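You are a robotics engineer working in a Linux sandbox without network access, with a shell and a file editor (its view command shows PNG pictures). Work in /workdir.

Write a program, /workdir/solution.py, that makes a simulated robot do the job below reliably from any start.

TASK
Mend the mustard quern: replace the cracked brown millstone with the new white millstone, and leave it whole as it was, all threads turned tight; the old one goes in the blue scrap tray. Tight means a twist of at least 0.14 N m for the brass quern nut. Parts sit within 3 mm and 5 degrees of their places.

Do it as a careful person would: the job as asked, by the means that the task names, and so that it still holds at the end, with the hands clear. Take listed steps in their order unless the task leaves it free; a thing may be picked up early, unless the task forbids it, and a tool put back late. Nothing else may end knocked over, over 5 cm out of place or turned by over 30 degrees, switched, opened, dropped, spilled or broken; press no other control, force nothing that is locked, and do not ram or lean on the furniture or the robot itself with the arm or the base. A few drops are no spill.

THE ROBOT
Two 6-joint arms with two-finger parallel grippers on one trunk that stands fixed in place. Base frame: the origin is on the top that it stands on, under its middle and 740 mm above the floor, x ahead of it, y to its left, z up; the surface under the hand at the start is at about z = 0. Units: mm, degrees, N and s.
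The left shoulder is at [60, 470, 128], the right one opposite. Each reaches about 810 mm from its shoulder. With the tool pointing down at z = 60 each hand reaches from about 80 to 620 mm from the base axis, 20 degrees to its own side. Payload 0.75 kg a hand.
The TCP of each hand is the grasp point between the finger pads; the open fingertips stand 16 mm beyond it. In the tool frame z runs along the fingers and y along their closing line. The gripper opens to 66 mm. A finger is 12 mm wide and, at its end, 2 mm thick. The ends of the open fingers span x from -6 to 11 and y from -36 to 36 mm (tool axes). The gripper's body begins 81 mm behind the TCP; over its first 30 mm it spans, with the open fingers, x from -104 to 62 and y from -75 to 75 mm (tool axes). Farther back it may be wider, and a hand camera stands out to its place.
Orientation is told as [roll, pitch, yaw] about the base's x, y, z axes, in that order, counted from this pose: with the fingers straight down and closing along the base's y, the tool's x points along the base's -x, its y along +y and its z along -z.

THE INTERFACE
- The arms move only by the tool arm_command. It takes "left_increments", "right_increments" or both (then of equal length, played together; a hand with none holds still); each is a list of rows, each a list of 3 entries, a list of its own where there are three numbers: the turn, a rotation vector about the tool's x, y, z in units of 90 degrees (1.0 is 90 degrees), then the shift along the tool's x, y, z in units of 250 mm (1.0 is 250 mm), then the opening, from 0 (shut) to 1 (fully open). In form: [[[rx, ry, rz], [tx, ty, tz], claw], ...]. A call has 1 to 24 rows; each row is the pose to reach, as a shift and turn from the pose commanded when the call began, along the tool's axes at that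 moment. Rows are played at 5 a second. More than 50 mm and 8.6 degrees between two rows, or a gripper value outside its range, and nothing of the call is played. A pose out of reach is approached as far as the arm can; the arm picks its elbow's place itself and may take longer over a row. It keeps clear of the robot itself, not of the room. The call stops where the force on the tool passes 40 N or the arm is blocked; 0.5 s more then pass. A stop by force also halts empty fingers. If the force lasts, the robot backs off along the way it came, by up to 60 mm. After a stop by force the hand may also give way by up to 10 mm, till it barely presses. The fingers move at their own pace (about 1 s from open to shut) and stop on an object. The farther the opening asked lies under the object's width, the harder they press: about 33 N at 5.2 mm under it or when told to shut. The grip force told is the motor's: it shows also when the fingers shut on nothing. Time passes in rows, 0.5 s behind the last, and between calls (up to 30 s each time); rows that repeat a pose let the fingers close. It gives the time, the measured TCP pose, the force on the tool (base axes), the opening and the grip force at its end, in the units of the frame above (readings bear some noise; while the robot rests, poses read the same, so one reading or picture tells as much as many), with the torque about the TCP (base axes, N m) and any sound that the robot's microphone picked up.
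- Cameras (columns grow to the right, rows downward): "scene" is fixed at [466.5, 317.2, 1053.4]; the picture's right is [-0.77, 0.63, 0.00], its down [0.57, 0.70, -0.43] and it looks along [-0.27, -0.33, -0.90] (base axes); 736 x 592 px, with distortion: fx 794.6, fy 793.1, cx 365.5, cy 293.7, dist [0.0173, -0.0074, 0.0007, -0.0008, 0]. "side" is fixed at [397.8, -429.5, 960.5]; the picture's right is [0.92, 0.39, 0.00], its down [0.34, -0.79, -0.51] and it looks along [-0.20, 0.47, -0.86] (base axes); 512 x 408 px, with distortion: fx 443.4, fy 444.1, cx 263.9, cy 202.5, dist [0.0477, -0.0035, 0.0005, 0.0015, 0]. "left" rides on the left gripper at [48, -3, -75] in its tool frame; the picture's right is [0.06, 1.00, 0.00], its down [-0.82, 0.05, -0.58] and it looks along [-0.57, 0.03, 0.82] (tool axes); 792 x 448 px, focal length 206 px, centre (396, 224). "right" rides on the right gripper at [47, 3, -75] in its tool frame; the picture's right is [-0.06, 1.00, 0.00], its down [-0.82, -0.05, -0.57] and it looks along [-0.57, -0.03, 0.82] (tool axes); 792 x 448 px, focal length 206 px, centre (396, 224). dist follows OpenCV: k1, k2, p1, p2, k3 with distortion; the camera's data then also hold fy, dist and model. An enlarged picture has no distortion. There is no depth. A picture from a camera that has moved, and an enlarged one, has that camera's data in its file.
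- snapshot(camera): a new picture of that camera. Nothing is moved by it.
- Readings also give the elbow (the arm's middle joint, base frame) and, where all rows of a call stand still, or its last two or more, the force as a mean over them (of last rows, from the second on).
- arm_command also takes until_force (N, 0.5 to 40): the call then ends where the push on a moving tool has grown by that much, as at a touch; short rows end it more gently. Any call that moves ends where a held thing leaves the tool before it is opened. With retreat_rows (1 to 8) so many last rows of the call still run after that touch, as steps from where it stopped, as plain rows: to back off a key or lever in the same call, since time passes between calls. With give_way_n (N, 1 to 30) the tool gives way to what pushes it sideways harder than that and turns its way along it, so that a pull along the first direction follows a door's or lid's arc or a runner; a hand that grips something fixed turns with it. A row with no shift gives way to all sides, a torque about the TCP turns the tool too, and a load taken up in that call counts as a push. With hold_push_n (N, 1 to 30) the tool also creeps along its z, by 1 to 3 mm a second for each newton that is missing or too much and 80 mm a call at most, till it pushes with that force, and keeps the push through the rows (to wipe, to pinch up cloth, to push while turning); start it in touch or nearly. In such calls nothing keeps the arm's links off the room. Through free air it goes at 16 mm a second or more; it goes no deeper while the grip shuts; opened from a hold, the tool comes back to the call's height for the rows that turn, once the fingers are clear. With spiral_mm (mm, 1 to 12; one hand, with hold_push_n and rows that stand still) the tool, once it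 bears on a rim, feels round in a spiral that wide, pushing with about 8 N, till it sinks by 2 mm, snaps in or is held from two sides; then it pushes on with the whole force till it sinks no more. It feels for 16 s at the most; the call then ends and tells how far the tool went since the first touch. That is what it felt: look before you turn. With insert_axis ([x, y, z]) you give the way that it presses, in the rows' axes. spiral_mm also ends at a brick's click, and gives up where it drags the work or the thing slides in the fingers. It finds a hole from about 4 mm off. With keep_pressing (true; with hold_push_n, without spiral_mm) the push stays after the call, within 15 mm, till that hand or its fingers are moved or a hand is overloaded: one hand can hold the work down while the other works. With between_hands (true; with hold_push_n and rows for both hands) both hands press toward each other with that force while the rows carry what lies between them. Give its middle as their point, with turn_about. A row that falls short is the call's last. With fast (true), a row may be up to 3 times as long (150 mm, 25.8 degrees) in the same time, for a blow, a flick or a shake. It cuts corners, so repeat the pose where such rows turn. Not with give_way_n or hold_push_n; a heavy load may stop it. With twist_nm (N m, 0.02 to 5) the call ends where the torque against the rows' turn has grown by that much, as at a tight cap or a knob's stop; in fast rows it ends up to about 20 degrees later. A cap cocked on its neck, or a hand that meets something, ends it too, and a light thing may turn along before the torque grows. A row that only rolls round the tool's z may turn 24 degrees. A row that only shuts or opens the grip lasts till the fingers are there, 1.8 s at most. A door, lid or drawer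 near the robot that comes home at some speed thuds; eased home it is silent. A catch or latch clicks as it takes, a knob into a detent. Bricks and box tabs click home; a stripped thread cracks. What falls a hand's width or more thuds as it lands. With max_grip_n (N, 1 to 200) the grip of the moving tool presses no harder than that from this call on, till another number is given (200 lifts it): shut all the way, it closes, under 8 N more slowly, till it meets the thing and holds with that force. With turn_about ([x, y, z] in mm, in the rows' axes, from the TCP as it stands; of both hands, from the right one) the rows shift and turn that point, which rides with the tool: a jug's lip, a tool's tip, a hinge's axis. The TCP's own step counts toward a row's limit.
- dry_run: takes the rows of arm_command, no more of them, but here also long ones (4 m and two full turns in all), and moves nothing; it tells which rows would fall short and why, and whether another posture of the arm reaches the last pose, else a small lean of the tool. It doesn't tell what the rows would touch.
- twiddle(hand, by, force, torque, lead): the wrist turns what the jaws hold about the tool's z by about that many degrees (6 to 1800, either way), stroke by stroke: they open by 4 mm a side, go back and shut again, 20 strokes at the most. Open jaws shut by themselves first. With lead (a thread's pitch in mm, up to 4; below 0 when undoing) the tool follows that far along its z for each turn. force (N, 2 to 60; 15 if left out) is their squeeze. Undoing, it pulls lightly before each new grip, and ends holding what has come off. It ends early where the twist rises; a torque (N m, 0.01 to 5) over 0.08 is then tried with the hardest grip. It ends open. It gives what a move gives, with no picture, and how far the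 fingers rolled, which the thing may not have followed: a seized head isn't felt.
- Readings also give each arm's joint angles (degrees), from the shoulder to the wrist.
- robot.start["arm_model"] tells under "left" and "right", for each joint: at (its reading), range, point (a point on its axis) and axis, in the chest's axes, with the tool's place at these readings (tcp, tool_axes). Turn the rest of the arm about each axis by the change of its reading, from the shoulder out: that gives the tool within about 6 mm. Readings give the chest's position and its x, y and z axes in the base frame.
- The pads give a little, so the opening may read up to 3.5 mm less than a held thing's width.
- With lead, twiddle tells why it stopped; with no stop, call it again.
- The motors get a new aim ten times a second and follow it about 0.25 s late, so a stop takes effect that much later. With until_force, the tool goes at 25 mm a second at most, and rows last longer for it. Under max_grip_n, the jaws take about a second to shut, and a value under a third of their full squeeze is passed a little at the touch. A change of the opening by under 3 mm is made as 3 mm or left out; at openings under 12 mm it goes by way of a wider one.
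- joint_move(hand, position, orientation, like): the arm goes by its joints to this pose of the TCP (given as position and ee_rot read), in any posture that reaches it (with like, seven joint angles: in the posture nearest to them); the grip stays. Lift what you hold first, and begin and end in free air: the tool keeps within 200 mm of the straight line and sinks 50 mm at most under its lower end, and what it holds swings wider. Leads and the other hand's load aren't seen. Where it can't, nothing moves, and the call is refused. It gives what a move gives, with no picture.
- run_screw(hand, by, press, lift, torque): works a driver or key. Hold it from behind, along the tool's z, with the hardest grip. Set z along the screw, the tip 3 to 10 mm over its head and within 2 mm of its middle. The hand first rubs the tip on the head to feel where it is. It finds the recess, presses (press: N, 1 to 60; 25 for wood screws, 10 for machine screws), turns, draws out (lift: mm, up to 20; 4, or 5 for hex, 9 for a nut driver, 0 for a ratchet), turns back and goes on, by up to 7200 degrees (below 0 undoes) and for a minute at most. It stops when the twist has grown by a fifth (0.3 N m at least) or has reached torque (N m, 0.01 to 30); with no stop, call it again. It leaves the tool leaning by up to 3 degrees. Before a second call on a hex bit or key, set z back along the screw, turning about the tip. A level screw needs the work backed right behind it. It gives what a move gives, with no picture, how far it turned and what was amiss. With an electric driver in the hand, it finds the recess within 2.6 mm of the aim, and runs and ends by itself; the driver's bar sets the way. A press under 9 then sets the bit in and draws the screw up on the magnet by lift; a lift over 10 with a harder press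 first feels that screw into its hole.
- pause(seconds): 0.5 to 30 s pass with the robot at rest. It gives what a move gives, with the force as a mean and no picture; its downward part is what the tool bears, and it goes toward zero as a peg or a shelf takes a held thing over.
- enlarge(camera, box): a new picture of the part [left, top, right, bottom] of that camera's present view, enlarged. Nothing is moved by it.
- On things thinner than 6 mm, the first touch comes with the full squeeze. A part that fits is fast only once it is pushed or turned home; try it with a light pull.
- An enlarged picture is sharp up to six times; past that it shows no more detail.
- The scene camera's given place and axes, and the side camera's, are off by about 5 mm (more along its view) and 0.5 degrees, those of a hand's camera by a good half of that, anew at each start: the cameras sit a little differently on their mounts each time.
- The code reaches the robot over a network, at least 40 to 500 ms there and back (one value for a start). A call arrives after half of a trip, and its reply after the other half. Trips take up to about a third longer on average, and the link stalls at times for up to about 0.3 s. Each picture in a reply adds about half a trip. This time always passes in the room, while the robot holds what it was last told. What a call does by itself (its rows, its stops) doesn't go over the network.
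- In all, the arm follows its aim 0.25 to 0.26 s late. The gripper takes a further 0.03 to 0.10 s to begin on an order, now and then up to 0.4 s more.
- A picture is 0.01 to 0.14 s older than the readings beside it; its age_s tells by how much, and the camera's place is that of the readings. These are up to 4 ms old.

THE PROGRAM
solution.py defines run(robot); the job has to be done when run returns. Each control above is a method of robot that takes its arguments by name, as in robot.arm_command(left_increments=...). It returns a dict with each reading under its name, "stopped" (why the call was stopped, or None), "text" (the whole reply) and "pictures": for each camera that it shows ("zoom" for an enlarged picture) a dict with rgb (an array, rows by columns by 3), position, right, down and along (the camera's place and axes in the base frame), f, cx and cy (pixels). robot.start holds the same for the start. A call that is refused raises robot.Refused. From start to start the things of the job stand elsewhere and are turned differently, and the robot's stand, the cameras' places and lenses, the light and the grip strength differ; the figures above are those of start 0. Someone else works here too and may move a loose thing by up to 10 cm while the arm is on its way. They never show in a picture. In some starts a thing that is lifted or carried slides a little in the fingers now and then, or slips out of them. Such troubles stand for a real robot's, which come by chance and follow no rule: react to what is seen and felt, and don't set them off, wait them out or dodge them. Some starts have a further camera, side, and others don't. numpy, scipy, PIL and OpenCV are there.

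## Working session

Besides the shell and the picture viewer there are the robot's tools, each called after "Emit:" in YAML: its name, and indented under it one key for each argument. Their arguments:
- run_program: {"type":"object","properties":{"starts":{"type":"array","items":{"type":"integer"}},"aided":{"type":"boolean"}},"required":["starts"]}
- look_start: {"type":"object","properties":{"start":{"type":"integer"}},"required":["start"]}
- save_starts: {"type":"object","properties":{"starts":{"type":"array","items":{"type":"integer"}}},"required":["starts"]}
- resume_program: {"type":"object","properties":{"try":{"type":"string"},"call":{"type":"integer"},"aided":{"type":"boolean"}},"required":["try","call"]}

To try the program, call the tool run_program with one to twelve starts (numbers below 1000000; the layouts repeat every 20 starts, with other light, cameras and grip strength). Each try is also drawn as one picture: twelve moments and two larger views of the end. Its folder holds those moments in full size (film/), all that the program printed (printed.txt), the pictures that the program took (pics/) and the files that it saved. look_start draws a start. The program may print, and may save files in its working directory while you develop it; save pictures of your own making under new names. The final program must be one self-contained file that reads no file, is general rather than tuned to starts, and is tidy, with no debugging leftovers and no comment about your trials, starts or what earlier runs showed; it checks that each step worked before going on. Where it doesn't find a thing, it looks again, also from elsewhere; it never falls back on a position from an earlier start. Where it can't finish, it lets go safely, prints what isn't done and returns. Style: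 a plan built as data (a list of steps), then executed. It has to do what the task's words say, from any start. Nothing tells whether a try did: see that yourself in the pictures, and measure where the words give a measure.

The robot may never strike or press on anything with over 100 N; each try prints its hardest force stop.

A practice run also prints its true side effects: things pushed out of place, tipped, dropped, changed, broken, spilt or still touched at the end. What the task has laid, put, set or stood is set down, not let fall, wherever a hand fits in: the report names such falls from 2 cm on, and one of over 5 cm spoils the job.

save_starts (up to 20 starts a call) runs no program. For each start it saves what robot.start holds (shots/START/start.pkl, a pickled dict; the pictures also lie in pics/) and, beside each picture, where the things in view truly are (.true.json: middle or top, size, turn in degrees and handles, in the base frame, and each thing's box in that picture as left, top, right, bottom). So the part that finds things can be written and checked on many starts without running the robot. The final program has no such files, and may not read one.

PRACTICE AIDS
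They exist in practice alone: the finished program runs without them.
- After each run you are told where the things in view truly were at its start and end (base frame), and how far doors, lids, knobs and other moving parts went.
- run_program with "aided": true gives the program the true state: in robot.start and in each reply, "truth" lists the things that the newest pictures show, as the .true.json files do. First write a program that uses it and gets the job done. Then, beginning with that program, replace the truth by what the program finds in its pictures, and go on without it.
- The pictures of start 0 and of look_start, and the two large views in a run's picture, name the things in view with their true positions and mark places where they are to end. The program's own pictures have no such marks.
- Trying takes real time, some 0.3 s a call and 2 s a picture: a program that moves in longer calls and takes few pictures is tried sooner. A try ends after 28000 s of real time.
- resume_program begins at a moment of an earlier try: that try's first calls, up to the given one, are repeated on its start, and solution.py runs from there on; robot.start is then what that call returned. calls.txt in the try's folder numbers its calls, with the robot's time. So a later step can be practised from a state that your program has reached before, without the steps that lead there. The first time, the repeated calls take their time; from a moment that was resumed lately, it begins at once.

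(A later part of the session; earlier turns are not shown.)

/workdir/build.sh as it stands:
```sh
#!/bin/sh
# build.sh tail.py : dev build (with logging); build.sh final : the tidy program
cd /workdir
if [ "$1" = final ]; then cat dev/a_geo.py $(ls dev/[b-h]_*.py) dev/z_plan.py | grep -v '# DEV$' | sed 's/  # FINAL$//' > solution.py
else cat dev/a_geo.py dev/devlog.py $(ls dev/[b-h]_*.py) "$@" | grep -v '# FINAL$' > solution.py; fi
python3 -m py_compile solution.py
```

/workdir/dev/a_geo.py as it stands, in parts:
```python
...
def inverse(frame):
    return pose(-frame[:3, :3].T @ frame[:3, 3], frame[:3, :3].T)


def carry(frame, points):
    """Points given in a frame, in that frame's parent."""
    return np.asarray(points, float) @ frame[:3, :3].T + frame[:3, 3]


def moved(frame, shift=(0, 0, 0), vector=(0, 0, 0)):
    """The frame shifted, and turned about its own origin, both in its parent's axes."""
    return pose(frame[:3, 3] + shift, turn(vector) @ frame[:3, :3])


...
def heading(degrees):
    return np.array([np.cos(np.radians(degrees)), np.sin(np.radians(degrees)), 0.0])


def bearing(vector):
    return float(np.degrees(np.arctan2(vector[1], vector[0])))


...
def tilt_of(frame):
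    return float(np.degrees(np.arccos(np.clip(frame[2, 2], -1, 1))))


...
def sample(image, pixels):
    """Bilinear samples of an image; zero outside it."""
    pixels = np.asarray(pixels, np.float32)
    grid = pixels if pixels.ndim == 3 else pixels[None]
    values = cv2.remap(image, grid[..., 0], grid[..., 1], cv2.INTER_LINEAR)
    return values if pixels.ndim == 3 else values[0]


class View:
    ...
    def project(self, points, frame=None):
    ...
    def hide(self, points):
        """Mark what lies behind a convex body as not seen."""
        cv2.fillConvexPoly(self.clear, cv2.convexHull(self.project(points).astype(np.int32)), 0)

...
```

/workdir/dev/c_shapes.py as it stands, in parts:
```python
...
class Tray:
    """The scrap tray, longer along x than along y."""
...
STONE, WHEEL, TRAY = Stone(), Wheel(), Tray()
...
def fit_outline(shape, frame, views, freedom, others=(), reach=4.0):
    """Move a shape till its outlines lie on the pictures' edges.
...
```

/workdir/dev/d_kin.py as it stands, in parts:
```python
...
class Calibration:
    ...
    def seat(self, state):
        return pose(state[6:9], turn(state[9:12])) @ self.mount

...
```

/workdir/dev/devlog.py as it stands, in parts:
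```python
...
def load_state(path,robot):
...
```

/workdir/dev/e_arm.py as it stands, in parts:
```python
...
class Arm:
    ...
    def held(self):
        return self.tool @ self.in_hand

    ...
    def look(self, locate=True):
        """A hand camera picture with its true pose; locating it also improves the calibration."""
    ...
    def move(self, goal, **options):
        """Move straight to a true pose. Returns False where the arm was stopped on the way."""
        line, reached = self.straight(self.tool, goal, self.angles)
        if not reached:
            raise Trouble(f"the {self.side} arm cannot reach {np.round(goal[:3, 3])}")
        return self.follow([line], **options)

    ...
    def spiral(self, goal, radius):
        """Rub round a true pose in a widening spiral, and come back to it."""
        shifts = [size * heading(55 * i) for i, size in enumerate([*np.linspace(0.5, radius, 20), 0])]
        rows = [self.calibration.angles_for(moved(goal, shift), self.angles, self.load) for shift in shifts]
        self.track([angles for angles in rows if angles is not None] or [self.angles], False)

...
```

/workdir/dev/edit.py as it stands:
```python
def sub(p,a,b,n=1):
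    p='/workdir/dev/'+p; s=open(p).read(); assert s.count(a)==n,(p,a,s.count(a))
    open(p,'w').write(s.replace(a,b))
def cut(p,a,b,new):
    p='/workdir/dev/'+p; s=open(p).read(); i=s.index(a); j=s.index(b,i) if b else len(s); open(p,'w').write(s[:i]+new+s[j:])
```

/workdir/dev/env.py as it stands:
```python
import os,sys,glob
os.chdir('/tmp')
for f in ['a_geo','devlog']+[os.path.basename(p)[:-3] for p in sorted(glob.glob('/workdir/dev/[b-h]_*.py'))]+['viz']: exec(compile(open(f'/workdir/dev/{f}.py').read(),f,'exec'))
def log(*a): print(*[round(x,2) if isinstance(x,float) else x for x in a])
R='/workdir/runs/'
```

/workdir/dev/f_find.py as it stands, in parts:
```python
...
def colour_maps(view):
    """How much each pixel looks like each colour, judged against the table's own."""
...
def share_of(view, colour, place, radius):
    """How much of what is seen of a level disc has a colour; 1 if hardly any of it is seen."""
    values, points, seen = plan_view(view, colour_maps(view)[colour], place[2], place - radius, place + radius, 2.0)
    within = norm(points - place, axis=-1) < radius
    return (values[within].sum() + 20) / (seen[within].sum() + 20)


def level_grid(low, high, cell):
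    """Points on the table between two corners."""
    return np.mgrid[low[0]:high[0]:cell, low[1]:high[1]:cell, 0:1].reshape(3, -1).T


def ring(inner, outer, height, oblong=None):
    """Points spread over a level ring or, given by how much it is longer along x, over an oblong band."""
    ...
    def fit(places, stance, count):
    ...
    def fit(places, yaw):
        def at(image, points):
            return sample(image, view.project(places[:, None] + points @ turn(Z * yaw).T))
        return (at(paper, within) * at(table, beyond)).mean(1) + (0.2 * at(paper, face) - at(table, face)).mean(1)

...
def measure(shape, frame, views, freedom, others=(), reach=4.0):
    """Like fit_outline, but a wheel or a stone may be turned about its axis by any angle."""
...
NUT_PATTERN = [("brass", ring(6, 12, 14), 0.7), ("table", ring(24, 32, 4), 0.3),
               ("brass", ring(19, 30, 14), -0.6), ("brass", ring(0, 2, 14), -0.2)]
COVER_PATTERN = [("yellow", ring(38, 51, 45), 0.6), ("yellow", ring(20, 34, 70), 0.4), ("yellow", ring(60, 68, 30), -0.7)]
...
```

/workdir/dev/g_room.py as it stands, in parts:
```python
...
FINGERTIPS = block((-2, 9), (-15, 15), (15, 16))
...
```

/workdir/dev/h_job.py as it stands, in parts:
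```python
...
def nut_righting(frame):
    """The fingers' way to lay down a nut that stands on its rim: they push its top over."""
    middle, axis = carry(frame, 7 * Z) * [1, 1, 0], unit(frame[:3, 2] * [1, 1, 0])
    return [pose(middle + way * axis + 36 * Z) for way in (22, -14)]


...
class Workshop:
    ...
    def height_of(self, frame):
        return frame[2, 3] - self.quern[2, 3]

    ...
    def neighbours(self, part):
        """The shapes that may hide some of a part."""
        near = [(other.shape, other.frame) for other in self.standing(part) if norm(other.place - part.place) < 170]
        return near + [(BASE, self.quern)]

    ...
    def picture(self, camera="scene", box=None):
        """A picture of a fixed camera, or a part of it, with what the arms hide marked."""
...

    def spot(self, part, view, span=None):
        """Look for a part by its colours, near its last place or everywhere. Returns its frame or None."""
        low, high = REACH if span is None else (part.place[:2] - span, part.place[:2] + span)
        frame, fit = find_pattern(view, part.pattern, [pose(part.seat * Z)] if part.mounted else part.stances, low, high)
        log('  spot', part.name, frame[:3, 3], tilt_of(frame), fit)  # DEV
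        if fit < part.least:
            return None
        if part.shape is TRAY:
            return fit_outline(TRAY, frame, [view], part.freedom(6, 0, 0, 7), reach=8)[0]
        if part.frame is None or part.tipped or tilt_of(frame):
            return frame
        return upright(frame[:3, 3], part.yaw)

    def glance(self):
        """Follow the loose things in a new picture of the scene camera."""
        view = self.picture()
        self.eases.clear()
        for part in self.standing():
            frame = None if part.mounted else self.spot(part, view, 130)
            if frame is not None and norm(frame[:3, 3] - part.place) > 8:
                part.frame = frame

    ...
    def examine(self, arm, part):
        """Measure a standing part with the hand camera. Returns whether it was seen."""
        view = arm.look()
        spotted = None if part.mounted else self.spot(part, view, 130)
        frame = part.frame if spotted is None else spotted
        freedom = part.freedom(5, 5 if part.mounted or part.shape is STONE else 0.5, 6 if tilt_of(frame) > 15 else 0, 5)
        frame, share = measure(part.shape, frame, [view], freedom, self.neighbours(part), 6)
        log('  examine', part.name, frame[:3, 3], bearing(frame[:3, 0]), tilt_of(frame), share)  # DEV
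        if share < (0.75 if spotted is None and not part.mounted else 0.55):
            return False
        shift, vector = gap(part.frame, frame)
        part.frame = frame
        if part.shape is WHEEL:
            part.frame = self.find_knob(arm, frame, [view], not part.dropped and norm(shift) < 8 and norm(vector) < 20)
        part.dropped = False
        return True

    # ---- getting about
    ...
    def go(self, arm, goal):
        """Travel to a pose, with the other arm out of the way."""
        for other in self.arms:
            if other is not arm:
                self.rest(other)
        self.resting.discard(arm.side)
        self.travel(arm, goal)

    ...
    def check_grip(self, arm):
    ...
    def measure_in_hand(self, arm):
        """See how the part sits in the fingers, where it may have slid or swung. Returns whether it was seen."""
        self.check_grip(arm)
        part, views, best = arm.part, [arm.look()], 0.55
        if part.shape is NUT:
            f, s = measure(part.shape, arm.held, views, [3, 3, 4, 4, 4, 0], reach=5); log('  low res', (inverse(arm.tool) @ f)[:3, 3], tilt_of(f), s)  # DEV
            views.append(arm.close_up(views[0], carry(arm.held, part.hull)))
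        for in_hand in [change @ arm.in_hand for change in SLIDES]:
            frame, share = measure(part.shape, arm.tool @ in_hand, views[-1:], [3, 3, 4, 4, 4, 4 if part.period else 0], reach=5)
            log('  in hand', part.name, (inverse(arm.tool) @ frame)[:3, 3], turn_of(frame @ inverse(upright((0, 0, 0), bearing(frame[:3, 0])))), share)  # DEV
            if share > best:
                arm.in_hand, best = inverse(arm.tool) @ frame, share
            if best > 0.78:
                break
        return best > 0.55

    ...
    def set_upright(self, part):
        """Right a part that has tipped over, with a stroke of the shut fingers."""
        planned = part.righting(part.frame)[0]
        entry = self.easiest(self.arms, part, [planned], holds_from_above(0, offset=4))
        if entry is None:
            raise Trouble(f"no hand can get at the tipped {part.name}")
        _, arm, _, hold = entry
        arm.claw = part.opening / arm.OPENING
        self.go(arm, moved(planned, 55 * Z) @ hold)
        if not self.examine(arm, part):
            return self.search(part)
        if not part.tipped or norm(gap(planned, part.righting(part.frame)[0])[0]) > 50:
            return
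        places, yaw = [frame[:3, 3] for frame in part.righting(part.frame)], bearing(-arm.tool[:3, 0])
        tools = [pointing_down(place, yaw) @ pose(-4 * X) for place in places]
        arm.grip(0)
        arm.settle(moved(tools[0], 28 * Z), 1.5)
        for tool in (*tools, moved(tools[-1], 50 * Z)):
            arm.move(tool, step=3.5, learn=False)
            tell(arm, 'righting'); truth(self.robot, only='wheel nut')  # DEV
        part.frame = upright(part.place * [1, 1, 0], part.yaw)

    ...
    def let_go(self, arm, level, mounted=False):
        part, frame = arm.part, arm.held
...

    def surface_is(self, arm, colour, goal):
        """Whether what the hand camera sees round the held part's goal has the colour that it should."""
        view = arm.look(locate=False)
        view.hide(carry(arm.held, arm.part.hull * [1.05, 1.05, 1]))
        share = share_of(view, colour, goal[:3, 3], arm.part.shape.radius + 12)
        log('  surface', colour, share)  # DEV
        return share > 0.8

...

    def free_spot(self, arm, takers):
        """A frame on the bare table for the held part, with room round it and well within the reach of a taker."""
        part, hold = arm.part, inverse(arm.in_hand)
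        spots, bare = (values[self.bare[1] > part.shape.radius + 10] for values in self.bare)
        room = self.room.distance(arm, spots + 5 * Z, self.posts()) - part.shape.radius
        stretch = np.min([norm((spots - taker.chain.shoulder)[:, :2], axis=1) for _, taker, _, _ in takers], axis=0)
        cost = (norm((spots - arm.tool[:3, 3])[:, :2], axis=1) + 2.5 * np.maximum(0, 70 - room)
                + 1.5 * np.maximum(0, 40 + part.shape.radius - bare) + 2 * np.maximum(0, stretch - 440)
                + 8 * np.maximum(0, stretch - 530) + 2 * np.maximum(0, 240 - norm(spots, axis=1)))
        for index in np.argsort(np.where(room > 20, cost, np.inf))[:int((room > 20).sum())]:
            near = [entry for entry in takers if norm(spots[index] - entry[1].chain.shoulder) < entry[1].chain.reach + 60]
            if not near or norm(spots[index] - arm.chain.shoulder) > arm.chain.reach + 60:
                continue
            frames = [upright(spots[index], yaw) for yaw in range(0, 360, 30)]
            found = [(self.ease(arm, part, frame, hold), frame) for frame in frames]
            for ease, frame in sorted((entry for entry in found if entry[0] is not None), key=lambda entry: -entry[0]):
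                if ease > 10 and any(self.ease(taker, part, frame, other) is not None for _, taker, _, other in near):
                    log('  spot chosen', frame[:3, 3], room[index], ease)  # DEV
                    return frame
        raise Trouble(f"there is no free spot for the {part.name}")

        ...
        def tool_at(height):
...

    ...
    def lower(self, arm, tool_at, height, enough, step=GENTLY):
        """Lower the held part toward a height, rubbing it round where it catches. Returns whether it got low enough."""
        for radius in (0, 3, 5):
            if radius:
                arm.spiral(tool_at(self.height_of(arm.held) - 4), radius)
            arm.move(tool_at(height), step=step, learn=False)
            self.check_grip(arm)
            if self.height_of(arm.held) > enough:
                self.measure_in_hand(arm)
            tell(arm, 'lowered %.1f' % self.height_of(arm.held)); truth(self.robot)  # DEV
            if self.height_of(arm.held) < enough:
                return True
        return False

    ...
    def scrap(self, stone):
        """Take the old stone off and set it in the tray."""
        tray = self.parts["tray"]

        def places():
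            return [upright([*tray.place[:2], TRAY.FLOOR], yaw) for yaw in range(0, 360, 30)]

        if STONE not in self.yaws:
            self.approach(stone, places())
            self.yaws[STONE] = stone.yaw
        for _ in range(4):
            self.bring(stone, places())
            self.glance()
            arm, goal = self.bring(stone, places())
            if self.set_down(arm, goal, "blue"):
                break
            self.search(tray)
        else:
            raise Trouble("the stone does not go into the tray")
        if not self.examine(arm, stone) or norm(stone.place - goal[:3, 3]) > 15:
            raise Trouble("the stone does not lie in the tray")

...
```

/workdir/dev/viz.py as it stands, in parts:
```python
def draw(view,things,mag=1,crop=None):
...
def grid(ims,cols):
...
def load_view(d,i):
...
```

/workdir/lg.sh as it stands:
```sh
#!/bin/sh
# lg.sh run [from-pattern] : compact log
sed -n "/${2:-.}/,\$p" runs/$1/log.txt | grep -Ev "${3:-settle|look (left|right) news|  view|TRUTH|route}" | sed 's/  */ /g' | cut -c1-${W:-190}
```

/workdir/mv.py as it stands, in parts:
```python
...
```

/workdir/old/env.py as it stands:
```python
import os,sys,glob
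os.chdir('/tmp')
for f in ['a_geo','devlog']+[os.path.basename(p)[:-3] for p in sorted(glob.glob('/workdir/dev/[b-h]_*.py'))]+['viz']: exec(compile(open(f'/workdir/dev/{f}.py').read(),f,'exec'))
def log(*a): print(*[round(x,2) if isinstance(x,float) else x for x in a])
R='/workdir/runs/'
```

```bash
cd /workdir && cat > /tmp/t1.py <<'E'
exec(open('/workdir/dev/env.py').read())
import re
def tray_shown(view, frame):
    blue=colour_maps(view)["blue"]
    out=[]
    for pts in (np.vstack([ring(a,b,h,Tray.OBLONG) for a,b,h in ((30,50,10),(50,58,20),(58,66,30))]), np.vstack([ring(a,b,h,Tray.OBLONG) for a,b,h in ((78,90,30),(90,110,30))])):
        px=view.project(carry(frame,pts)); seen=sample(view.clear,px)
        out+= [seen.sum(), (sample(blue,px)*seen).sum()/max(seen.sum(),1)]
    return np.array(out)
ims=[]
for d in sorted(glob.glob(R+'026_*')):
    L=open(d+'/log.txt').read().split('\n')
    idx=[i for i,l in enumerate(L) if 'surface blue' in l]
    if not idx or not os.path.exists(d+'/state_7.pkl'): continue
    shop=load_state(d+'/state_7.pkl',None)[0]
    tray=shop.parts['tray']
    for i in idx:
        n=int(L[i-1].split()[1]); v=load_view(d,n)
        # stone frame from camera
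        arm=min(shop.arms,key=lambda a:a.side in shop.resting)
        tool=v.frame@inverse(arm.calibration.seat(arm.calibration.state))
        v.hide(carry(tool@arm.in_hand,shop.parts['old stone'].hull*[1.05,1.05,1]))
        r=tray_shown(v,tray.frame)
        bad=[[tray_shown(v,moved(tray.frame,s*heading(a))) for a in range(0,360,30)] for s in (15,30,60)]
        print(d[-10:],n,r,[round(float(max(b[1]-b[3] for b in bb)),2) for bb in bad])
        if len(ims)<4: 
            im=draw(v,[(TRAY,tray.frame)]); im[v.clear<.5]//=2; ims.append(im)
cv2.imwrite('/tmp/m.png',grid(ims,2))
E
python3 /tmp/t1.py; python3 mv.py '02*' | head -30
```

```text
26_start12 41 [35.04  0.99 27.    0.  ] [1.0, 1.0, 0.99]
26_start12 42 [39.31  1.   27.62  0.  ] [0.96, 1.0, 0.99]
26_start13 43 [25.    0.98 35.67  0.  ] [0.88, 0.71, 0.64]
26_start13 44 [44.92  0.93 32.    0.  ] [0.8, 0.65, 0.7]
26_start16 43 [34.31  0.99 27.    0.  ] [1.0, 0.97, 0.99]
26_start16 44 [39.  1. 27.  0.] [0.93, 0.97, 0.97]
26_start18 41 [22.59  0.99 24.84  0.  ] [0.92, 0.86, 0.59]
26_start18 42 [38.59  0.98 28.81  0.  ] [0.83, 0.69, 0.79]
26_start25 50 [28.    0.98 35.61  0.  ] [0.9, 0.69, 0.49]
26_start25 51 [44.41  0.99 30.    0.  ] [0.89, 0.68, 0.61]
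26_start27 43 [31.    0.99 27.    0.  ] [0.99, 0.92, 0.76]
26_start27 44 [36.    0.99 27.    0.  ] [0.98, 0.87, 0.72]
26_start29 41 [55.    0.97 28.31  0.  ] [0.86, 0.71, 0.48]
26_start29 45 [34.91  1.   33.    0.  ] [0.91, 0.83, 0.68]
26_start29 46 [47.06  0.97 29.03  0.  ] [0.86, 0.75, 0.73]
26_start30 43 [22.97  0.99 36.88  0.  ] [0.9, 0.79, 0.53]
26_start30 44 [44.    0.99 34.    0.  ] [0.8, 0.64, 0.67]
26_start34 41 [31.75  1.   33.91  0.  ] [0.87, 0.71, 0.56]
26_start34 42 [46.    0.97 34.    0.  ] [0.87, 0.66, 0.64]
26_start35 41 [21.37  1.   38.28  0.  ] [0.89, 0.7, 0.33]
26_start35 42 [49.12  0.97 36.    0.  ] [0.87, 0.59, 0.5]
26_start37 43 [30.28  0.96 28.    0.  ] [0.88, 0.72, 0.59]
26_start37 44 [45.59  0.93 32.    0.  ] [0.82, 0.7, 0.61]
026_start8 43 [14.  1. 37.  0.] [0.94, 0.57, 0.28]
026_start8 44 [43.42  0.93 34.38  0.  ] [0.77, 0.51, 0.45]
022_start10/lo put the cover back COV [   7  168   38 -179    0] [  82  199   38 -179    0]
022_start11/lo put the hand wheel back WHL [ 421 -241   32  -90    0] [ 416 -161   34  -97   36]
022_start15/lo put the white millstone on NEW [249 217  21  61   0] [195 247  21  61   0]
022_start7/log put the white millstone on NEW [ 167 -207   21  -41    0] [  79 -253   21  -38    0]
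024_start23/lo put the cover back COV [244 346  38 -30   0] [265 439  38 -29   0]
026_start12/lo put the hand wheel back WHL [ 10 242  32  90   0] [-53 306  32  91   0]
026_start16/lo put the white millstone on NEW [ 102 -261   21  -50    0] [ 110 -174   21  -51    0]
026_start25/lo put the white millstone on NEW [   7 -184   21  152    0] [ -25 -275   21  148    0]
026_start27/lo put the hand wheel back WHL [ 324 -118   32  119    0] [ 260 -156   32  121    0]
```

View /tmp/m.png

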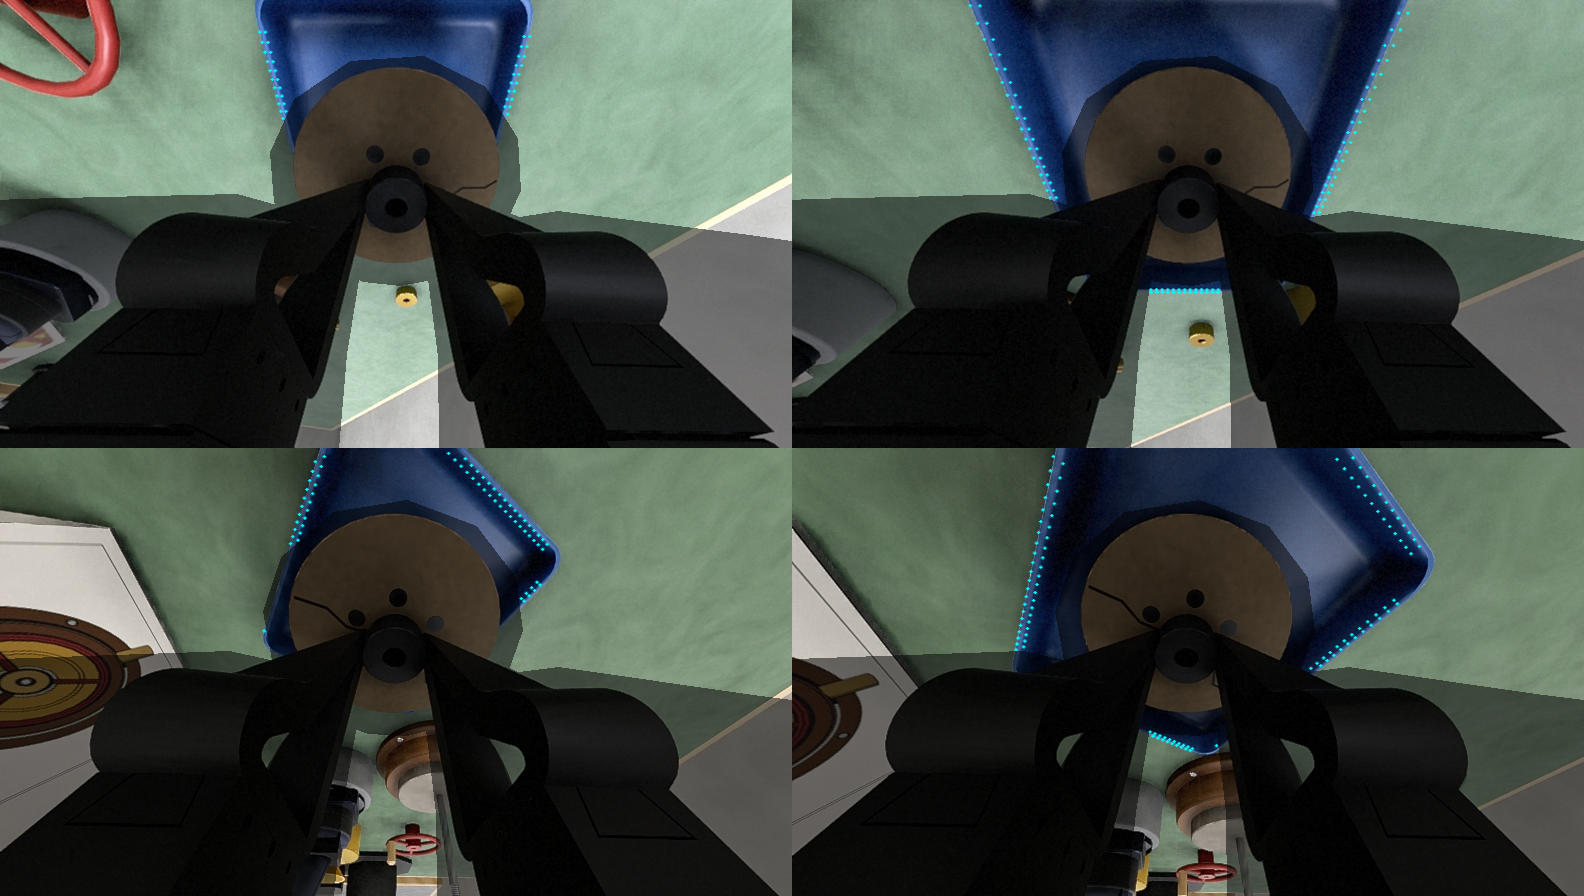

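```bash
cd /workdir && cat > /tmp/e.py <<'E'
exec(open('/workdir/dev/edit.py').read())
sub('f_find.py','''def level_grid(low, high, cell):''','''def tray_misfit(view, frame):
    """How much of a picture contradicts a tray at a frame, in parts of its area: table within it, or blue beside it."""
    def area(margin):
        image = np.zeros_like(view.clear)
        corners = level_grid((-1, -1), (2, 2), 2) * (Tray.HALF + margin + Tray.OBLONG * X)
        pixels = view.project(carry(frame, np.vstack([corners, corners + Tray.height * Z])))
        return cv2.fillConvexPoly(image, cv2.convexHull(np.clip(pixels, -4000, 4000).astype(np.int32)), 1)

    maps, within = colour_maps(view), area(-6)
    wrong = maps["table"] * within + maps["blue"] * (area(40) - area(4))
    return (wrong * view.clear).sum() / (1 + (within * (view.clear + 0.2)).sum())


def level_grid(low, high, cell):''')
E
python3 /tmp/e.py; cat > /tmp/t1.py <<'E'
exec(open('/workdir/dev/env.py').read())
for d in sorted(glob.glob(R+'026_*')):
    L=open(d+'/log.txt').read().split('\n')
    idx=[i for i,l in enumerate(L) if 'surface blue' in l]
    if not idx or not os.path.exists(d+'/state_7.pkl'): continue
    shop=load_state(d+'/state_7.pkl',None)[0]
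    tray=shop.parts['tray']
    ns=[int(L[i-1].split()[1]) for i in idx]
    sc=[n for n in range(ns[0]-4,ns[0]) if load_view(d,n).size[0]==736]
    for n in sc[-1:]+ns[:1]:
        v=load_view(d,n)
        if n in ns:
            arm=min(shop.arms,key=lambda a:a.side in shop.resting)
            tool=v.frame@inverse(arm.calibration.seat(arm.calibration.state))
            v.hide(carry(tool@arm.in_hand,shop.parts['old stone'].hull*[1.05,1.05,1]))
        r=tray_misfit(v,tray.frame)
        bad=[[tray_misfit(v,moved(tray.frame,s*heading(a))) for a in range(0,360,30)] for s in (8,15,30,60)]
        print(d[-10:],n,n in ns,round(r,3),[(round(float(min(bb)),2),round(float(np.median(bb)),2)) for bb in bad])
E
python3 /tmp/t1.py
```

```text
26_start12 39 False 0.0 [(0.0, 0.02), (0.06, 0.11), (0.23, 0.31), (0.47, 0.66)]
26_start12 41 True 0.0 [(0.0, 0.02), (0.0, 0.14), (0.0, 0.37), (0.0, 0.59)]
26_start13 41 False 0.001 [(0.01, 0.02), (0.05, 0.09), (0.21, 0.26), (0.4, 0.57)]
26_start13 43 True 0.0 [(0.0, 0.04), (0.07, 0.15), (0.21, 0.36), (0.3, 0.62)]
26_start16 41 False 0.0 [(0.01, 0.02), (0.09, 0.11), (0.26, 0.33), (0.48, 0.66)]
26_start16 43 True 0.0 [(0.0, 0.02), (0.0, 0.15), (0.0, 0.38), (0.0, 0.6)]
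26_start18 39 False 0.0 [(0.0, 0.01), (0.06, 0.1), (0.24, 0.3), (0.43, 0.59)]
26_start18 41 True 0.0 [(0.01, 0.03), (0.07, 0.14), (0.13, 0.35), (0.21, 0.59)]
26_start25 48 False 0.0 [(0.0, 0.01), (0.04, 0.08), (0.15, 0.25), (0.45, 0.55)]
26_start25 50 True 0.0 [(0.0, 0.06), (0.09, 0.19), (0.25, 0.47), (0.39, 0.73)]
26_start27 41 False 0.0 [(0.0, 0.01), (0.05, 0.07), (0.17, 0.22), (0.36, 0.46)]
26_start27 43 True 0.0 [(0.0, 0.0), (0.0, 0.15), (0.0, 0.39), (0.1, 0.64)]
26_start29 39 False 0.005 [(0.0, 0.04), (0.02, 0.12), (0.13, 0.31), (0.37, 0.55)]
26_start29 41 True 0.0 [(0.0, 0.03), (0.03, 0.09), (0.15, 0.23), (0.27, 0.38)]
26_start30 41 False 0.0 [(0.0, 0.01), (0.06, 0.08), (0.21, 0.26), (0.33, 0.52)]
26_start30 43 True 0.0 [(0.01, 0.03), (0.11, 0.16), (0.26, 0.4), (0.35, 0.65)]
26_start34 39 False 0.001 [(0.0, 0.03), (0.01, 0.1), (0.14, 0.29), (0.3, 0.49)]
26_start34 41 True 0.0 [(0.0, 0.05), (0.05, 0.16), (0.19, 0.41), (0.28, 0.72)]
26_start35 39 False 0.0 [(0.0, 0.01), (0.05, 0.08), (0.15, 0.26), (0.3, 0.49)]
26_start35 41 True 0.0 [(0.0, 0.04), (0.13, 0.22), (0.29, 0.48), (0.45, 0.64)]
26_start37 41 False 0.0 [(0.0, 0.01), (0.05, 0.07), (0.18, 0.23), (0.4, 0.47)]
26_start37 43 True 0.0 [(0.01, 0.03), (0.09, 0.13), (0.2, 0.34), (0.29, 0.67)]
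026_start8 41 False 0.0 [(0.0, 0.02), (0.06, 0.09), (0.18, 0.27), (0.33, 0.52)]
026_start8 43 True 0.0 [(0.0, 0.04), (0.14, 0.19), (0.28, 0.43), (0.44, 0.68)]
```

```bash
cd /workdir && cat > /tmp/e.py <<'E'
exec(open('/workdir/dev/edit.py').read())
cut('h_job.py','    def surface_is(self, arm, colour, goal):','    def free_spot(self, arm, takers):','''    def is_ready(self, arm, goal, tray):
        """Whether the pictures show what should lie at the held part's goal: the tray if given, or the bare table."""
        view = arm.look(locate=False)
        view.hide(carry(arm.held, arm.part.hull * [1.05, 1.05, 1]))
        if tray:
            misfits = tray_misfit(view, tray.frame), tray_misfit(self.picture(), tray.frame)
            log('  tray misfit', np.array(misfits))  # DEV
            return misfits[0] < 0.12 and misfits[1] < 0.25
        share = share_of(view, "table", goal[:3, 3], arm.part.shape.radius + 12)
        log('  surface', share)  # DEV
        return share > 0.8

    def set_down(self, arm, goal, tray=None):
        """Put the held part on the table or in a tray. Returns False, still holding it, if that is not ready for it."""
        level = goal[2, 3]
        self.go(arm, moved(goal, 48 * Z) @ inverse(arm.in_hand))
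        self.measure_in_hand(arm)
        if not self.is_ready(arm, goal, tray):
            return False
        lowest = carry(goal @ inverse(arm.in_hand), FINGERTIPS)[:, 2].min()
        goal = moved(goal, max(0, level + 1.5 - lowest) * Z)
        for height, step in ((12, 8), (-2.5, self.GENTLY)):
            arm.move(moved(goal, height * Z) @ inverse(arm.in_hand), step=step, learn=height > 0)
            self.check_grip(arm)
        if arm.held[2, 3] > goal[2, 3] + 9:
            return False
        self.let_go(arm, level)
        return True

''')
sub('h_job.py','self.set_down(arm, goal, "blue")','self.set_down(arm, goal, tray)')
sub('h_job.py','''    def spot(self, part, view, span=None):
        """Look for a part by its colours, near its last place or everywhere. Returns its frame or None."""''','''    def spot(self, part, view, span=None, doubt=0.0):
        """Look for a part by its colours, near its last place or everywhere. Returns its frame or None."""''')
sub('h_job.py','if fit < part.least:','if fit < part.least + doubt:')
sub('h_job.py','frame = None if part.mounted else self.spot(part, view, 130)\n            if frame is not None and','frame = None if part.mounted else self.spot(part, view, 130, 0.2)\n            if frame is not None and')
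sub('h_job.py','''        log('  examine', part.name, frame[:3, 3], bearing(frame[:3, 0]), tilt_of(frame), share)  # DEV
''','''        log('  examine', part.name, frame[:3, 3], bearing(frame[:3, 0]), tilt_of(frame), share)  # DEV
        if part.falls and share < 0.8 and not part.mounted:
            middle = carry(frame, part.shape.height / 2 * Z) * [1, 1, 0]
            fits = [fit_outline(part.shape, moved(fall, middle), [view], [6, 6, 0.5, 1, 1, 7], self.neighbours(part), 6)
                    for fall in part.falls]
            fallen, best = max(fits, key=lambda fit: fit[1])
            log('  fallen?', fallen[:3, 3], bearing(fallen[:3, 2]), best)  # DEV
            if best > max(0.75, share + 0.1):
                frame, share = fallen, best
''')
sub('f_find.py','("brass", ring(0, 2, 14), -0.2)','("brass", ring(0, 2, 14), -0.1)')
sub('h_job.py','''            if radius:
                arm.spiral(''','''            if radius:
                if arm.adrift:
                    arm.move(tool_at(self.height_of(arm.held) + 10), step=6)
                    arm.move(tool_at(self.height_of(arm.held) - 10), step=self.GENTLY, learn=False)
                arm.spiral(''')
sub('h_job.py','''            f, s = measure(part.shape, arm.held, views, [3, 3, 4, 4, 4, 0], reach=5); log('  low res', (inverse(arm.tool) @ f)[:3, 3], tilt_of(f), s)  # DEV
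''','')
E
python3 /tmp/e.py; cat dev/edit.py; grep -n "STOP\|lowered\|over " runs/026_*/log.txt | grep -B1 -A3 "STOP" | grep -v "torque grew" | sed 's/  */ /g' | cut -c1-210 | grep -B1 -A2 STOP | head -50
```

```text
def sub(p,a,b,n=1):
    p='/workdir/dev/'+p; s=open(p).read(); assert s.count(a)==n,(p,a,s.count(a))
    open(p,'w').write(s.replace(a,b))
def cut(p,a,b,new):
    p='/workdir/dev/'+p; s=open(p).read(); i=s.index(a); j=s.index(b,i) if b else len(s); open(p,'w').write(s[:i]+new+s[j:])
runs/026_start13/log.txt:306:lowered 130.3 377.1 tool [132.38 24.95 177.5 ] w 25.7 33.5 F [-0.2 3.3 -2.4] [-0.09, 0.06, 0.0] 
runs/026_start13/log.txt:309: STOP 382.6 tool [131.51 22.71 140.66] w 25.7 32.8 F [ 0.8 0.7 -8.4] [0.16, -0.01, -0.01] stopped in row 24 (right hand): the force on the tool passed its limit at 44 N (the reading
runs/026_start13/log.txt:313:lowered 94.3 382.6 tool [131.62 23.14 141.43] w 25.7 32.8 F [ 0.8 0.7 -8.4] [0.16, -0.01, -0.01] stopped in row 24 (right hand): the force on the tool passed its limit at 44 N (the 
runs/026_start13/log.txt:320:lowered 63.4 393.6 tool [131.22 23.58 110.63] w 25.7 33.0 F [-0.4 -0.5 -4.3] [-0.03, 0.02, -0.04] stops so far: 1, the hardest at 44 N
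--
runs/026_start16/log.txt:405:lowered 90.1 443.4 tool [132.17 -17.18 127.45] w 27.6 32.8 F [-0.1 2.9 4.6] [-0.23, 0.0, -0.07] 
runs/026_start16/log.txt:434: STOP 464.6 tool [ 230.31 -178.41 51.19] w 0.0 25.4 F [1. 1.4 0.4] [-0.09, 0.1, 0.01] stopped in row 6 (right hand): the held thing left the tool; the commanded pose is now the meas
runs/026_start16/log.txt:485:over 507.4 tool [133.5 -18.34 158.93] w 25.1 32.9 F [-0.2 1. 0.6] [-0.06, 0.07, 0.0] 
runs/026_start16/log.txt:493:lowered 134.9 510.2 tool [135.01 -19.84 153.87] w 25.1 32.8 F [-0.6 -2.8 4.7] [-0.1, 0.07, -0.01] 
--
runs/026_start18/log.txt:221: spot cover [ 415.77 -446.31 0. ] 0.0 0.0
runs/026_start18/log.txt:266: STOP 297.9 tool [284.62 130.68 46.31] w 25.7 33.0 F [-4.2 -9.2 -2.3] [0.01, -0.14, -0.14] stopped in row 5 (right hand): the force on the tool passed its limit at 40 N (the reading
runs/026_start18/log.txt:272: STOP 300.4 tool [283.82 113.32 47.55] w 25.7 32.1 F [-3.6 -9.4 -1.7] [0.06, -0.14, -0.1] stopped in row 9 (right hand): the force on the tool passed its limit at 40 N (the readings
runs/026_start18/log.txt:278: STOP 302.9 tool [284.46 95.22 49.55] w 25.7 32.7 F [-3.1 -8.1 -1.8] [0.06, -0.19, -0.12] stopped in row 9 (right hand): the force on the tool passed its limit at 40 N (the readings
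runs/026_start18/log.txt:284: STOP 305.4 tool [282.45 80.22 51.05] w 25.7 32.9 F [-4.6 -9.5 -2.1] [0.02, -0.14, -0.07] stopped in row 9 (right hand): the force on the tool passed its limit at 40 N (the readings
runs/026_start18/log.txt:290: STOP 307.8 tool [281.68 64.09 52.91] w 25.7 32.6 F [-4. -9.5 0.5] [-0.01, -0.21, -0.13] stopped in row 9 (right hand): the force on the tool passed its limit at 40 N (the readings 
runs/026_start18/log.txt:297: spot cover [ 295.9 -382.28 0. ] 0.0 0.85
runs/026_start18/log.txt:314: spot cover [ 294.56 -381.89 0. ] 0.0 0.91
runs/026_start25/log.txt:3:##### look over the table
runs/026_start25/log.txt:128: STOP 250.0 tool [ 170.28 -199.52 66.75] w 0.0 25.5 F [-0.5 -0.7 0.1] [-0.04, 0.07, -0.02] stopped in row 18 (right hand): the held thing left the tool; the commanded pose is now th
runs/026_start25/log.txt:238:##### take the cover off
runs/026_start25/log.txt:242: examine cover [141.44 -12.31 36.54] -0.0 0.0 0.98
--
runs/026_start25/log.txt:557:over 688.2 tool [139.45 -13.41 161.29] w 24.8 33.6 F [-0.3 -0.1 0. ] [-0.05, -0.06, -0.02] 
runs/026_start25/log.txt:560: STOP 690.2 tool [140.33 -13.46 156.35] w 25.0 33.2 F [-0.4 -1.4 -2.4] [0.15, -0.02, 0.01] stopped in row 7 (right hand): the force on the tool passed its limit at 40 N (the reading
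runs/026_start25/log.txt:566:lowered 135.8 690.2 tool [139.98 -13.49 156.55] w 25.0 33.2 F [-0.4 -1.4 -2.4] [0.15, -0.02, 0.01] stopped in row 7 (right hand): the force on the tool passed its limit at 40 N (the
runs/026_start25/log.txt:570:lowered 134.2 699.4 tool [140.21 -13.07 154.9 ] w 25.0 33.1 F [-0.1 -0.9 8.6] [-0.23, 0.02, -0.01] stops so far: 1, the hardest at 40 N
--
runs/026_start29/log.txt:220: spot cover [ -51. -239.91 0. ] 0.0 1.0
runs/026_start29/log.txt:232: STOP 339.2 tool [ 298.94 -229.26 72.6 ] w 26.4 33.2 F [2.2 2.4 2.8] [-0.32, 0.03, 0.0] stopped in row 9 (right hand): the force on the tool passed its limit at 47 N (the readings a
runs/026_start29/log.txt:241: spot cover [ -50.87 -239.99 0. ] 0.0 1.0
runs/026_start29/log.txt:314:over 421.3 tool [216.28 -23.83 185.5 ] w 26.8 32.6 F [ 1.1 -4.5 -4. ] [0.08, -0.02, 0.0] stops so far: 1, the hardest at 47 N
--
runs/026_start35/log.txt:223: spot cover [ 72.39 -139.91 0. ] 0.0 1.0
runs/026_start35/log.txt:278: STOP 332.4 tool [287.4 12.46 196.52] w 0.0 26.4 F [ 0.7 -3.3 0.8] [0.14, 0.03, 0.02] stopped in row 14 (left hand): the held thing left the tool; the commanded pose is now the meas
runs/026_start35/log.txt:307: STOP 365.1 tool [288.46 45.09 70.85] w 25.7 33.0 F [ -4.4 -10.5 -7.1] [0.11, -0.01, 0.02] stopped in row 9 (right hand): the force on the tool passed its limit at 40 N (the reading
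runs/026_start35/log.txt:313: STOP 367.7 tool [287.33 35. 63.01] w 25.7 32.3 F [ -4.3 -10.3 -6.8] [0.15, -0.05, -0.01] stopped in row 7 (right hand): the force on the tool passed its limit at 40 N (the readings
runs/026_start35/log.txt:319: STOP 370.1 tool [286.41 28.56 64.91] w 25.7 33.0 F [-3.7 -8.6 -4.9] [0.1, -0.07, -0.01] stopped in row 7 (right hand): the force on the tool passed its limit at 40 N (the readings 
runs/026_start35/log.txt:325: STOP 372.9 tool [285.37 21.21 69.78] w 25.7 33.7 F [-4.4 -9.7 -6.2] [0.18, -0.1, 0.01] stopped in row 8 (right hand): the force on the tool passed its limit at 40 N (the readings a
runs/026_start35/log.txt:332: spot cover [ 72.46 -139.9 0. ] 0.0 1.0
runs/026_start35/log.txt:350: spot cover [ 70.26 -139.83 0. ] 0.0 1.0
runs/026_start35/log.txt:365: STOP 388.5 tool [192.55 76.52 44.38] w 25.7 33.4 F [-1.5 -7.3 -1. ] [0.18, -0.05, -0.06] stopped in row 5 (right hand): the force on the tool passed its limit at 40 N (the readings
runs/026_start37/log.txt:3:##### look over the table
runs/026_start37/log.txt:150:##### take the cover off
--
runs/026_start37/log.txt:283:lowered 129.3 338.1 tool [133.65 -14.29 172.47] w 27.6 33.3 F [ 0.3 -0.9 -5.4] [0.09, -0.02, 0.0] 
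runs/026_start37/log.txt:286: STOP 342.2 tool [133.09 -16.14 163.92] w 27.6 32.8 F [-1.5 -3.3 -5.7] [0.15, -0.08, 0.02] stopped in row 18 (right hand): the force on the tool passed its limit at 45 N (the readin
runs/026_start37/log.txt:290:lowered 120.8 342.2 tool [132.95 -16.48 164.03] w 27.6 32.8 F [-1.5 -3.3 -5.7] [0.15, -0.08, 0.02] stopped in row 18 (right hand): the force on the tool passed its limit at 45 N (th
runs/026_start37/log.txt:295:lowered 52.4 355.0 tool [132.66 -14.87 95.64] w 27.6 33.2 F [-0.9 1.4 -5.2] [0.05, -0.03, -0.04] stops so far: 1, the hardest at 45 N
--
```

```bash
cd /workdir && cat > /tmp/e.py <<'E'
exec(open('/workdir/dev/edit.py').read())
sub('h_job.py','''                if arm.adrift:
                    arm.move(tool_at(self.height_of(arm.held) + 10), step=6)
                    arm.move(tool_at(self.height_of(arm.held) - 10), step=self.GENTLY, learn=False)
                arm.spiral(tool_at(self.height_of(arm.held) - 4), radius)''','''                caught = self.height_of(arm.held)
                if arm.adrift:
                    arm.move(tool_at(caught + 15), step=6)
                    arm.move(tool_at(caught + 1), step=self.GENTLY, learn=False)
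                arm.spiral(tool_at(caught - 4), radius)''')
E
python3 /tmp/e.py; ./build.sh dev/z_plan.py; grep -n "STATE\|!!!\|#####" runs/026_start8/log.txt | cut -c1-150 | tail -22
```

```text
254:== STATE 7 call 151
255:##### put the white millstone on
279:!!! TROUBLE the white millstone slipped out of the fingers 
281:== STATE c165 call 165
303:!!! TROUBLE the white millstone slipped out of the fingers 
305:== STATE c178 call 178
360:== STATE 8 call 204
361:##### put the cover back
416:== STATE 9 call 229
417:##### put the hand wheel back
485:== STATE 10 call 255
486:##### start the nut on its thread
510:!!! TROUBLE the brass nut slipped out of the fingers 
512:== STATE c268 call 268
527:!!! TROUBLE the brass nut has been moved 
529:== STATE c278 call 278
540:!!! TROUBLE the brass nut has been moved 
542:== STATE c285 call 285
552:!!! TROUBLE the brass nut has been moved 
554:== STATE c290 call 290
567:!!! TROUBLE the brass nut has been moved 
569:== STATE c297 call 297
```

```bash
cd /workdir && echo /workdir/runs/026_start8/state_c268.pkl > dev/resume.txt
```

```text
(no output)
```

Emit:
resume_program:
  try: "026_start8"
  call: 268
  aided: true

```text
start 8: the program ran to its end; ended at 577 s after 14 calls; force stops 0; side effects: none; picture: runs/029_start8/film.png
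truly, at the start (base frame, mm): new white millstone middle [308.0, 224.0, 21.0], turned -36.0 degrees; yellow stone cover middle [168.0, 20.0, 73.0], turned -90.0 degrees; red hand wheel middle [168.0, 19.0, 122.0], turned -90.0 degrees; brass quern nut middle [168.0, 20.0, 133.0], turned -90.0 degrees; cracked brown millstone middle [168.0, 20.0, 69.0], turned -90.0 degrees; quern scrap top [293.0, -185.0, 4.0], turned -76.0 degrees; blue scrap tray middle [293.0, -185.0, 15.0], turned -76.0 degrees; quern leaflet middle [536.0, -33.0, 133.0], turned -100.0 degrees
truly, at the end (base frame, mm): new white millstone middle [168.0, 20.0, 69.0], turned -22.0 degrees; yellow stone cover middle [167.0, 22.0, 73.0], turned -90.0 degrees; red hand wheel middle [168.0, 19.0, 122.0], turned -91.0 degrees; brass quern nut middle [117.0, 188.0, 13.0], turned 135.0 degrees; cracked brown millstone middle [293.0, -184.0, 25.0], turned -120.0 degrees; quern scrap top [293.0, -185.0, 4.0], turned -76.0 degrees; blue scrap tray middle [293.0, -185.0, 15.0], turned -76.0 degrees
start the nut on its thread: no hand can get at the tipped brass nut
start the nut on its thread: no hand can get at the tipped brass nut
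start the nut on its thread: no hand can get at the tipped brass nut
start the nut on its thread: no hand can get at the tipped brass nut
start the nut on its thread: no hand can get at the tipped brass nut
Not done: start the nut on its thread; turn the nut tight; take the hands away
```

```bash
cd /workdir && W=200 ./lg.sh 029_start8 | head -30
```

```text
##### start the nut on its thread
 resync [-1.13 0.39 0.44] [ 0.46 0.08 -0.02]
 spot brass nut [116. 185.27 0. ] 0.0 0.59
 spot brass nut [119. 184.39 0. ] 0.0 0.64
 examine brass nut [113.55 187.14 -0.08] 149.68 0.0 0.55
 fallen? [112.35 181.66 13.48] 45.0 0.9
!!! TROUBLE no hand can get at the tipped brass nut 
== STATE c275 call 275
!!! TROUBLE no hand can get at the tipped brass nut 
== STATE c276 call 276
!!! TROUBLE no hand can get at the tipped brass nut 
== STATE c277 call 277
!!! TROUBLE no hand can get at the tipped brass nut 
== STATE c278 call 278
!!! TROUBLE no hand can get at the tipped brass nut 
== STATE c279 call 279
```

```bash
cd /workdir && cat > /tmp/e.py <<'E'
exec(open('/workdir/dev/edit.py').read())
sub('h_job.py','for way in (22, -14)]','for way in (22, 4, -14)]')
sub('h_job.py','planned = part.righting(part.frame)[0]','planned = part.righting(part.frame)[1]')
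sub('h_job.py','part.righting(part.frame)[0])[0]) > 50','part.righting(part.frame)[1])[0]) > 50')
E
python3 /tmp/e.py; ./build.sh dev/z_plan.py
```

```text
(no output)
```

Emit:
resume_program:
  try: "026_start8"
  call: 268
  aided: true

```text
start 8: the program ran to its end; ended at 714 s after 68 calls; force stops 0; side effects: none; picture: runs/030_start8/film.png
truly, at the start (base frame, mm): new white millstone middle [308.0, 224.0, 21.0], turned -36.0 degrees; yellow stone cover middle [168.0, 20.0, 73.0], turned -90.0 degrees; red hand wheel middle [168.0, 19.0, 122.0], turned -90.0 degrees; brass quern nut middle [168.0, 20.0, 133.0], turned -90.0 degrees; cracked brown millstone middle [168.0, 20.0, 69.0], turned -90.0 degrees; quern scrap top [293.0, -185.0, 4.0], turned -76.0 degrees; blue scrap tray middle [293.0, -185.0, 15.0], turned -76.0 degrees; quern leaflet middle [536.0, -33.0, 133.0], turned -100.0 degrees
truly, at the end (base frame, mm): new white millstone middle [168.0, 20.0, 69.0], turned -22.0 degrees; yellow stone cover middle [167.0, 22.0, 73.0], turned -90.0 degrees; red hand wheel middle [168.0, 19.0, 122.0], turned -91.0 degrees; brass quern nut middle [16.0, 107.0, 13.0], turned 117.0 degrees; cracked brown millstone middle [293.0, -184.0, 25.0], turned -120.0 degrees; quern scrap top [293.0, -185.0, 4.0], turned -76.0 degrees; blue scrap tray middle [293.0, -185.0, 15.0], turned -76.0 degrees
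start the nut on its thread: the hand did not get to the brass nut
start the nut on its thread: no hand can get at the brass nut
start the nut on its thread: no hand can get at the brass nut
start the nut on its thread: no hand can get at the brass nut
start the nut on its thread: no hand can get at the brass nut
Not done: start the nut on its thread; turn the nut tight; take the hands away
```

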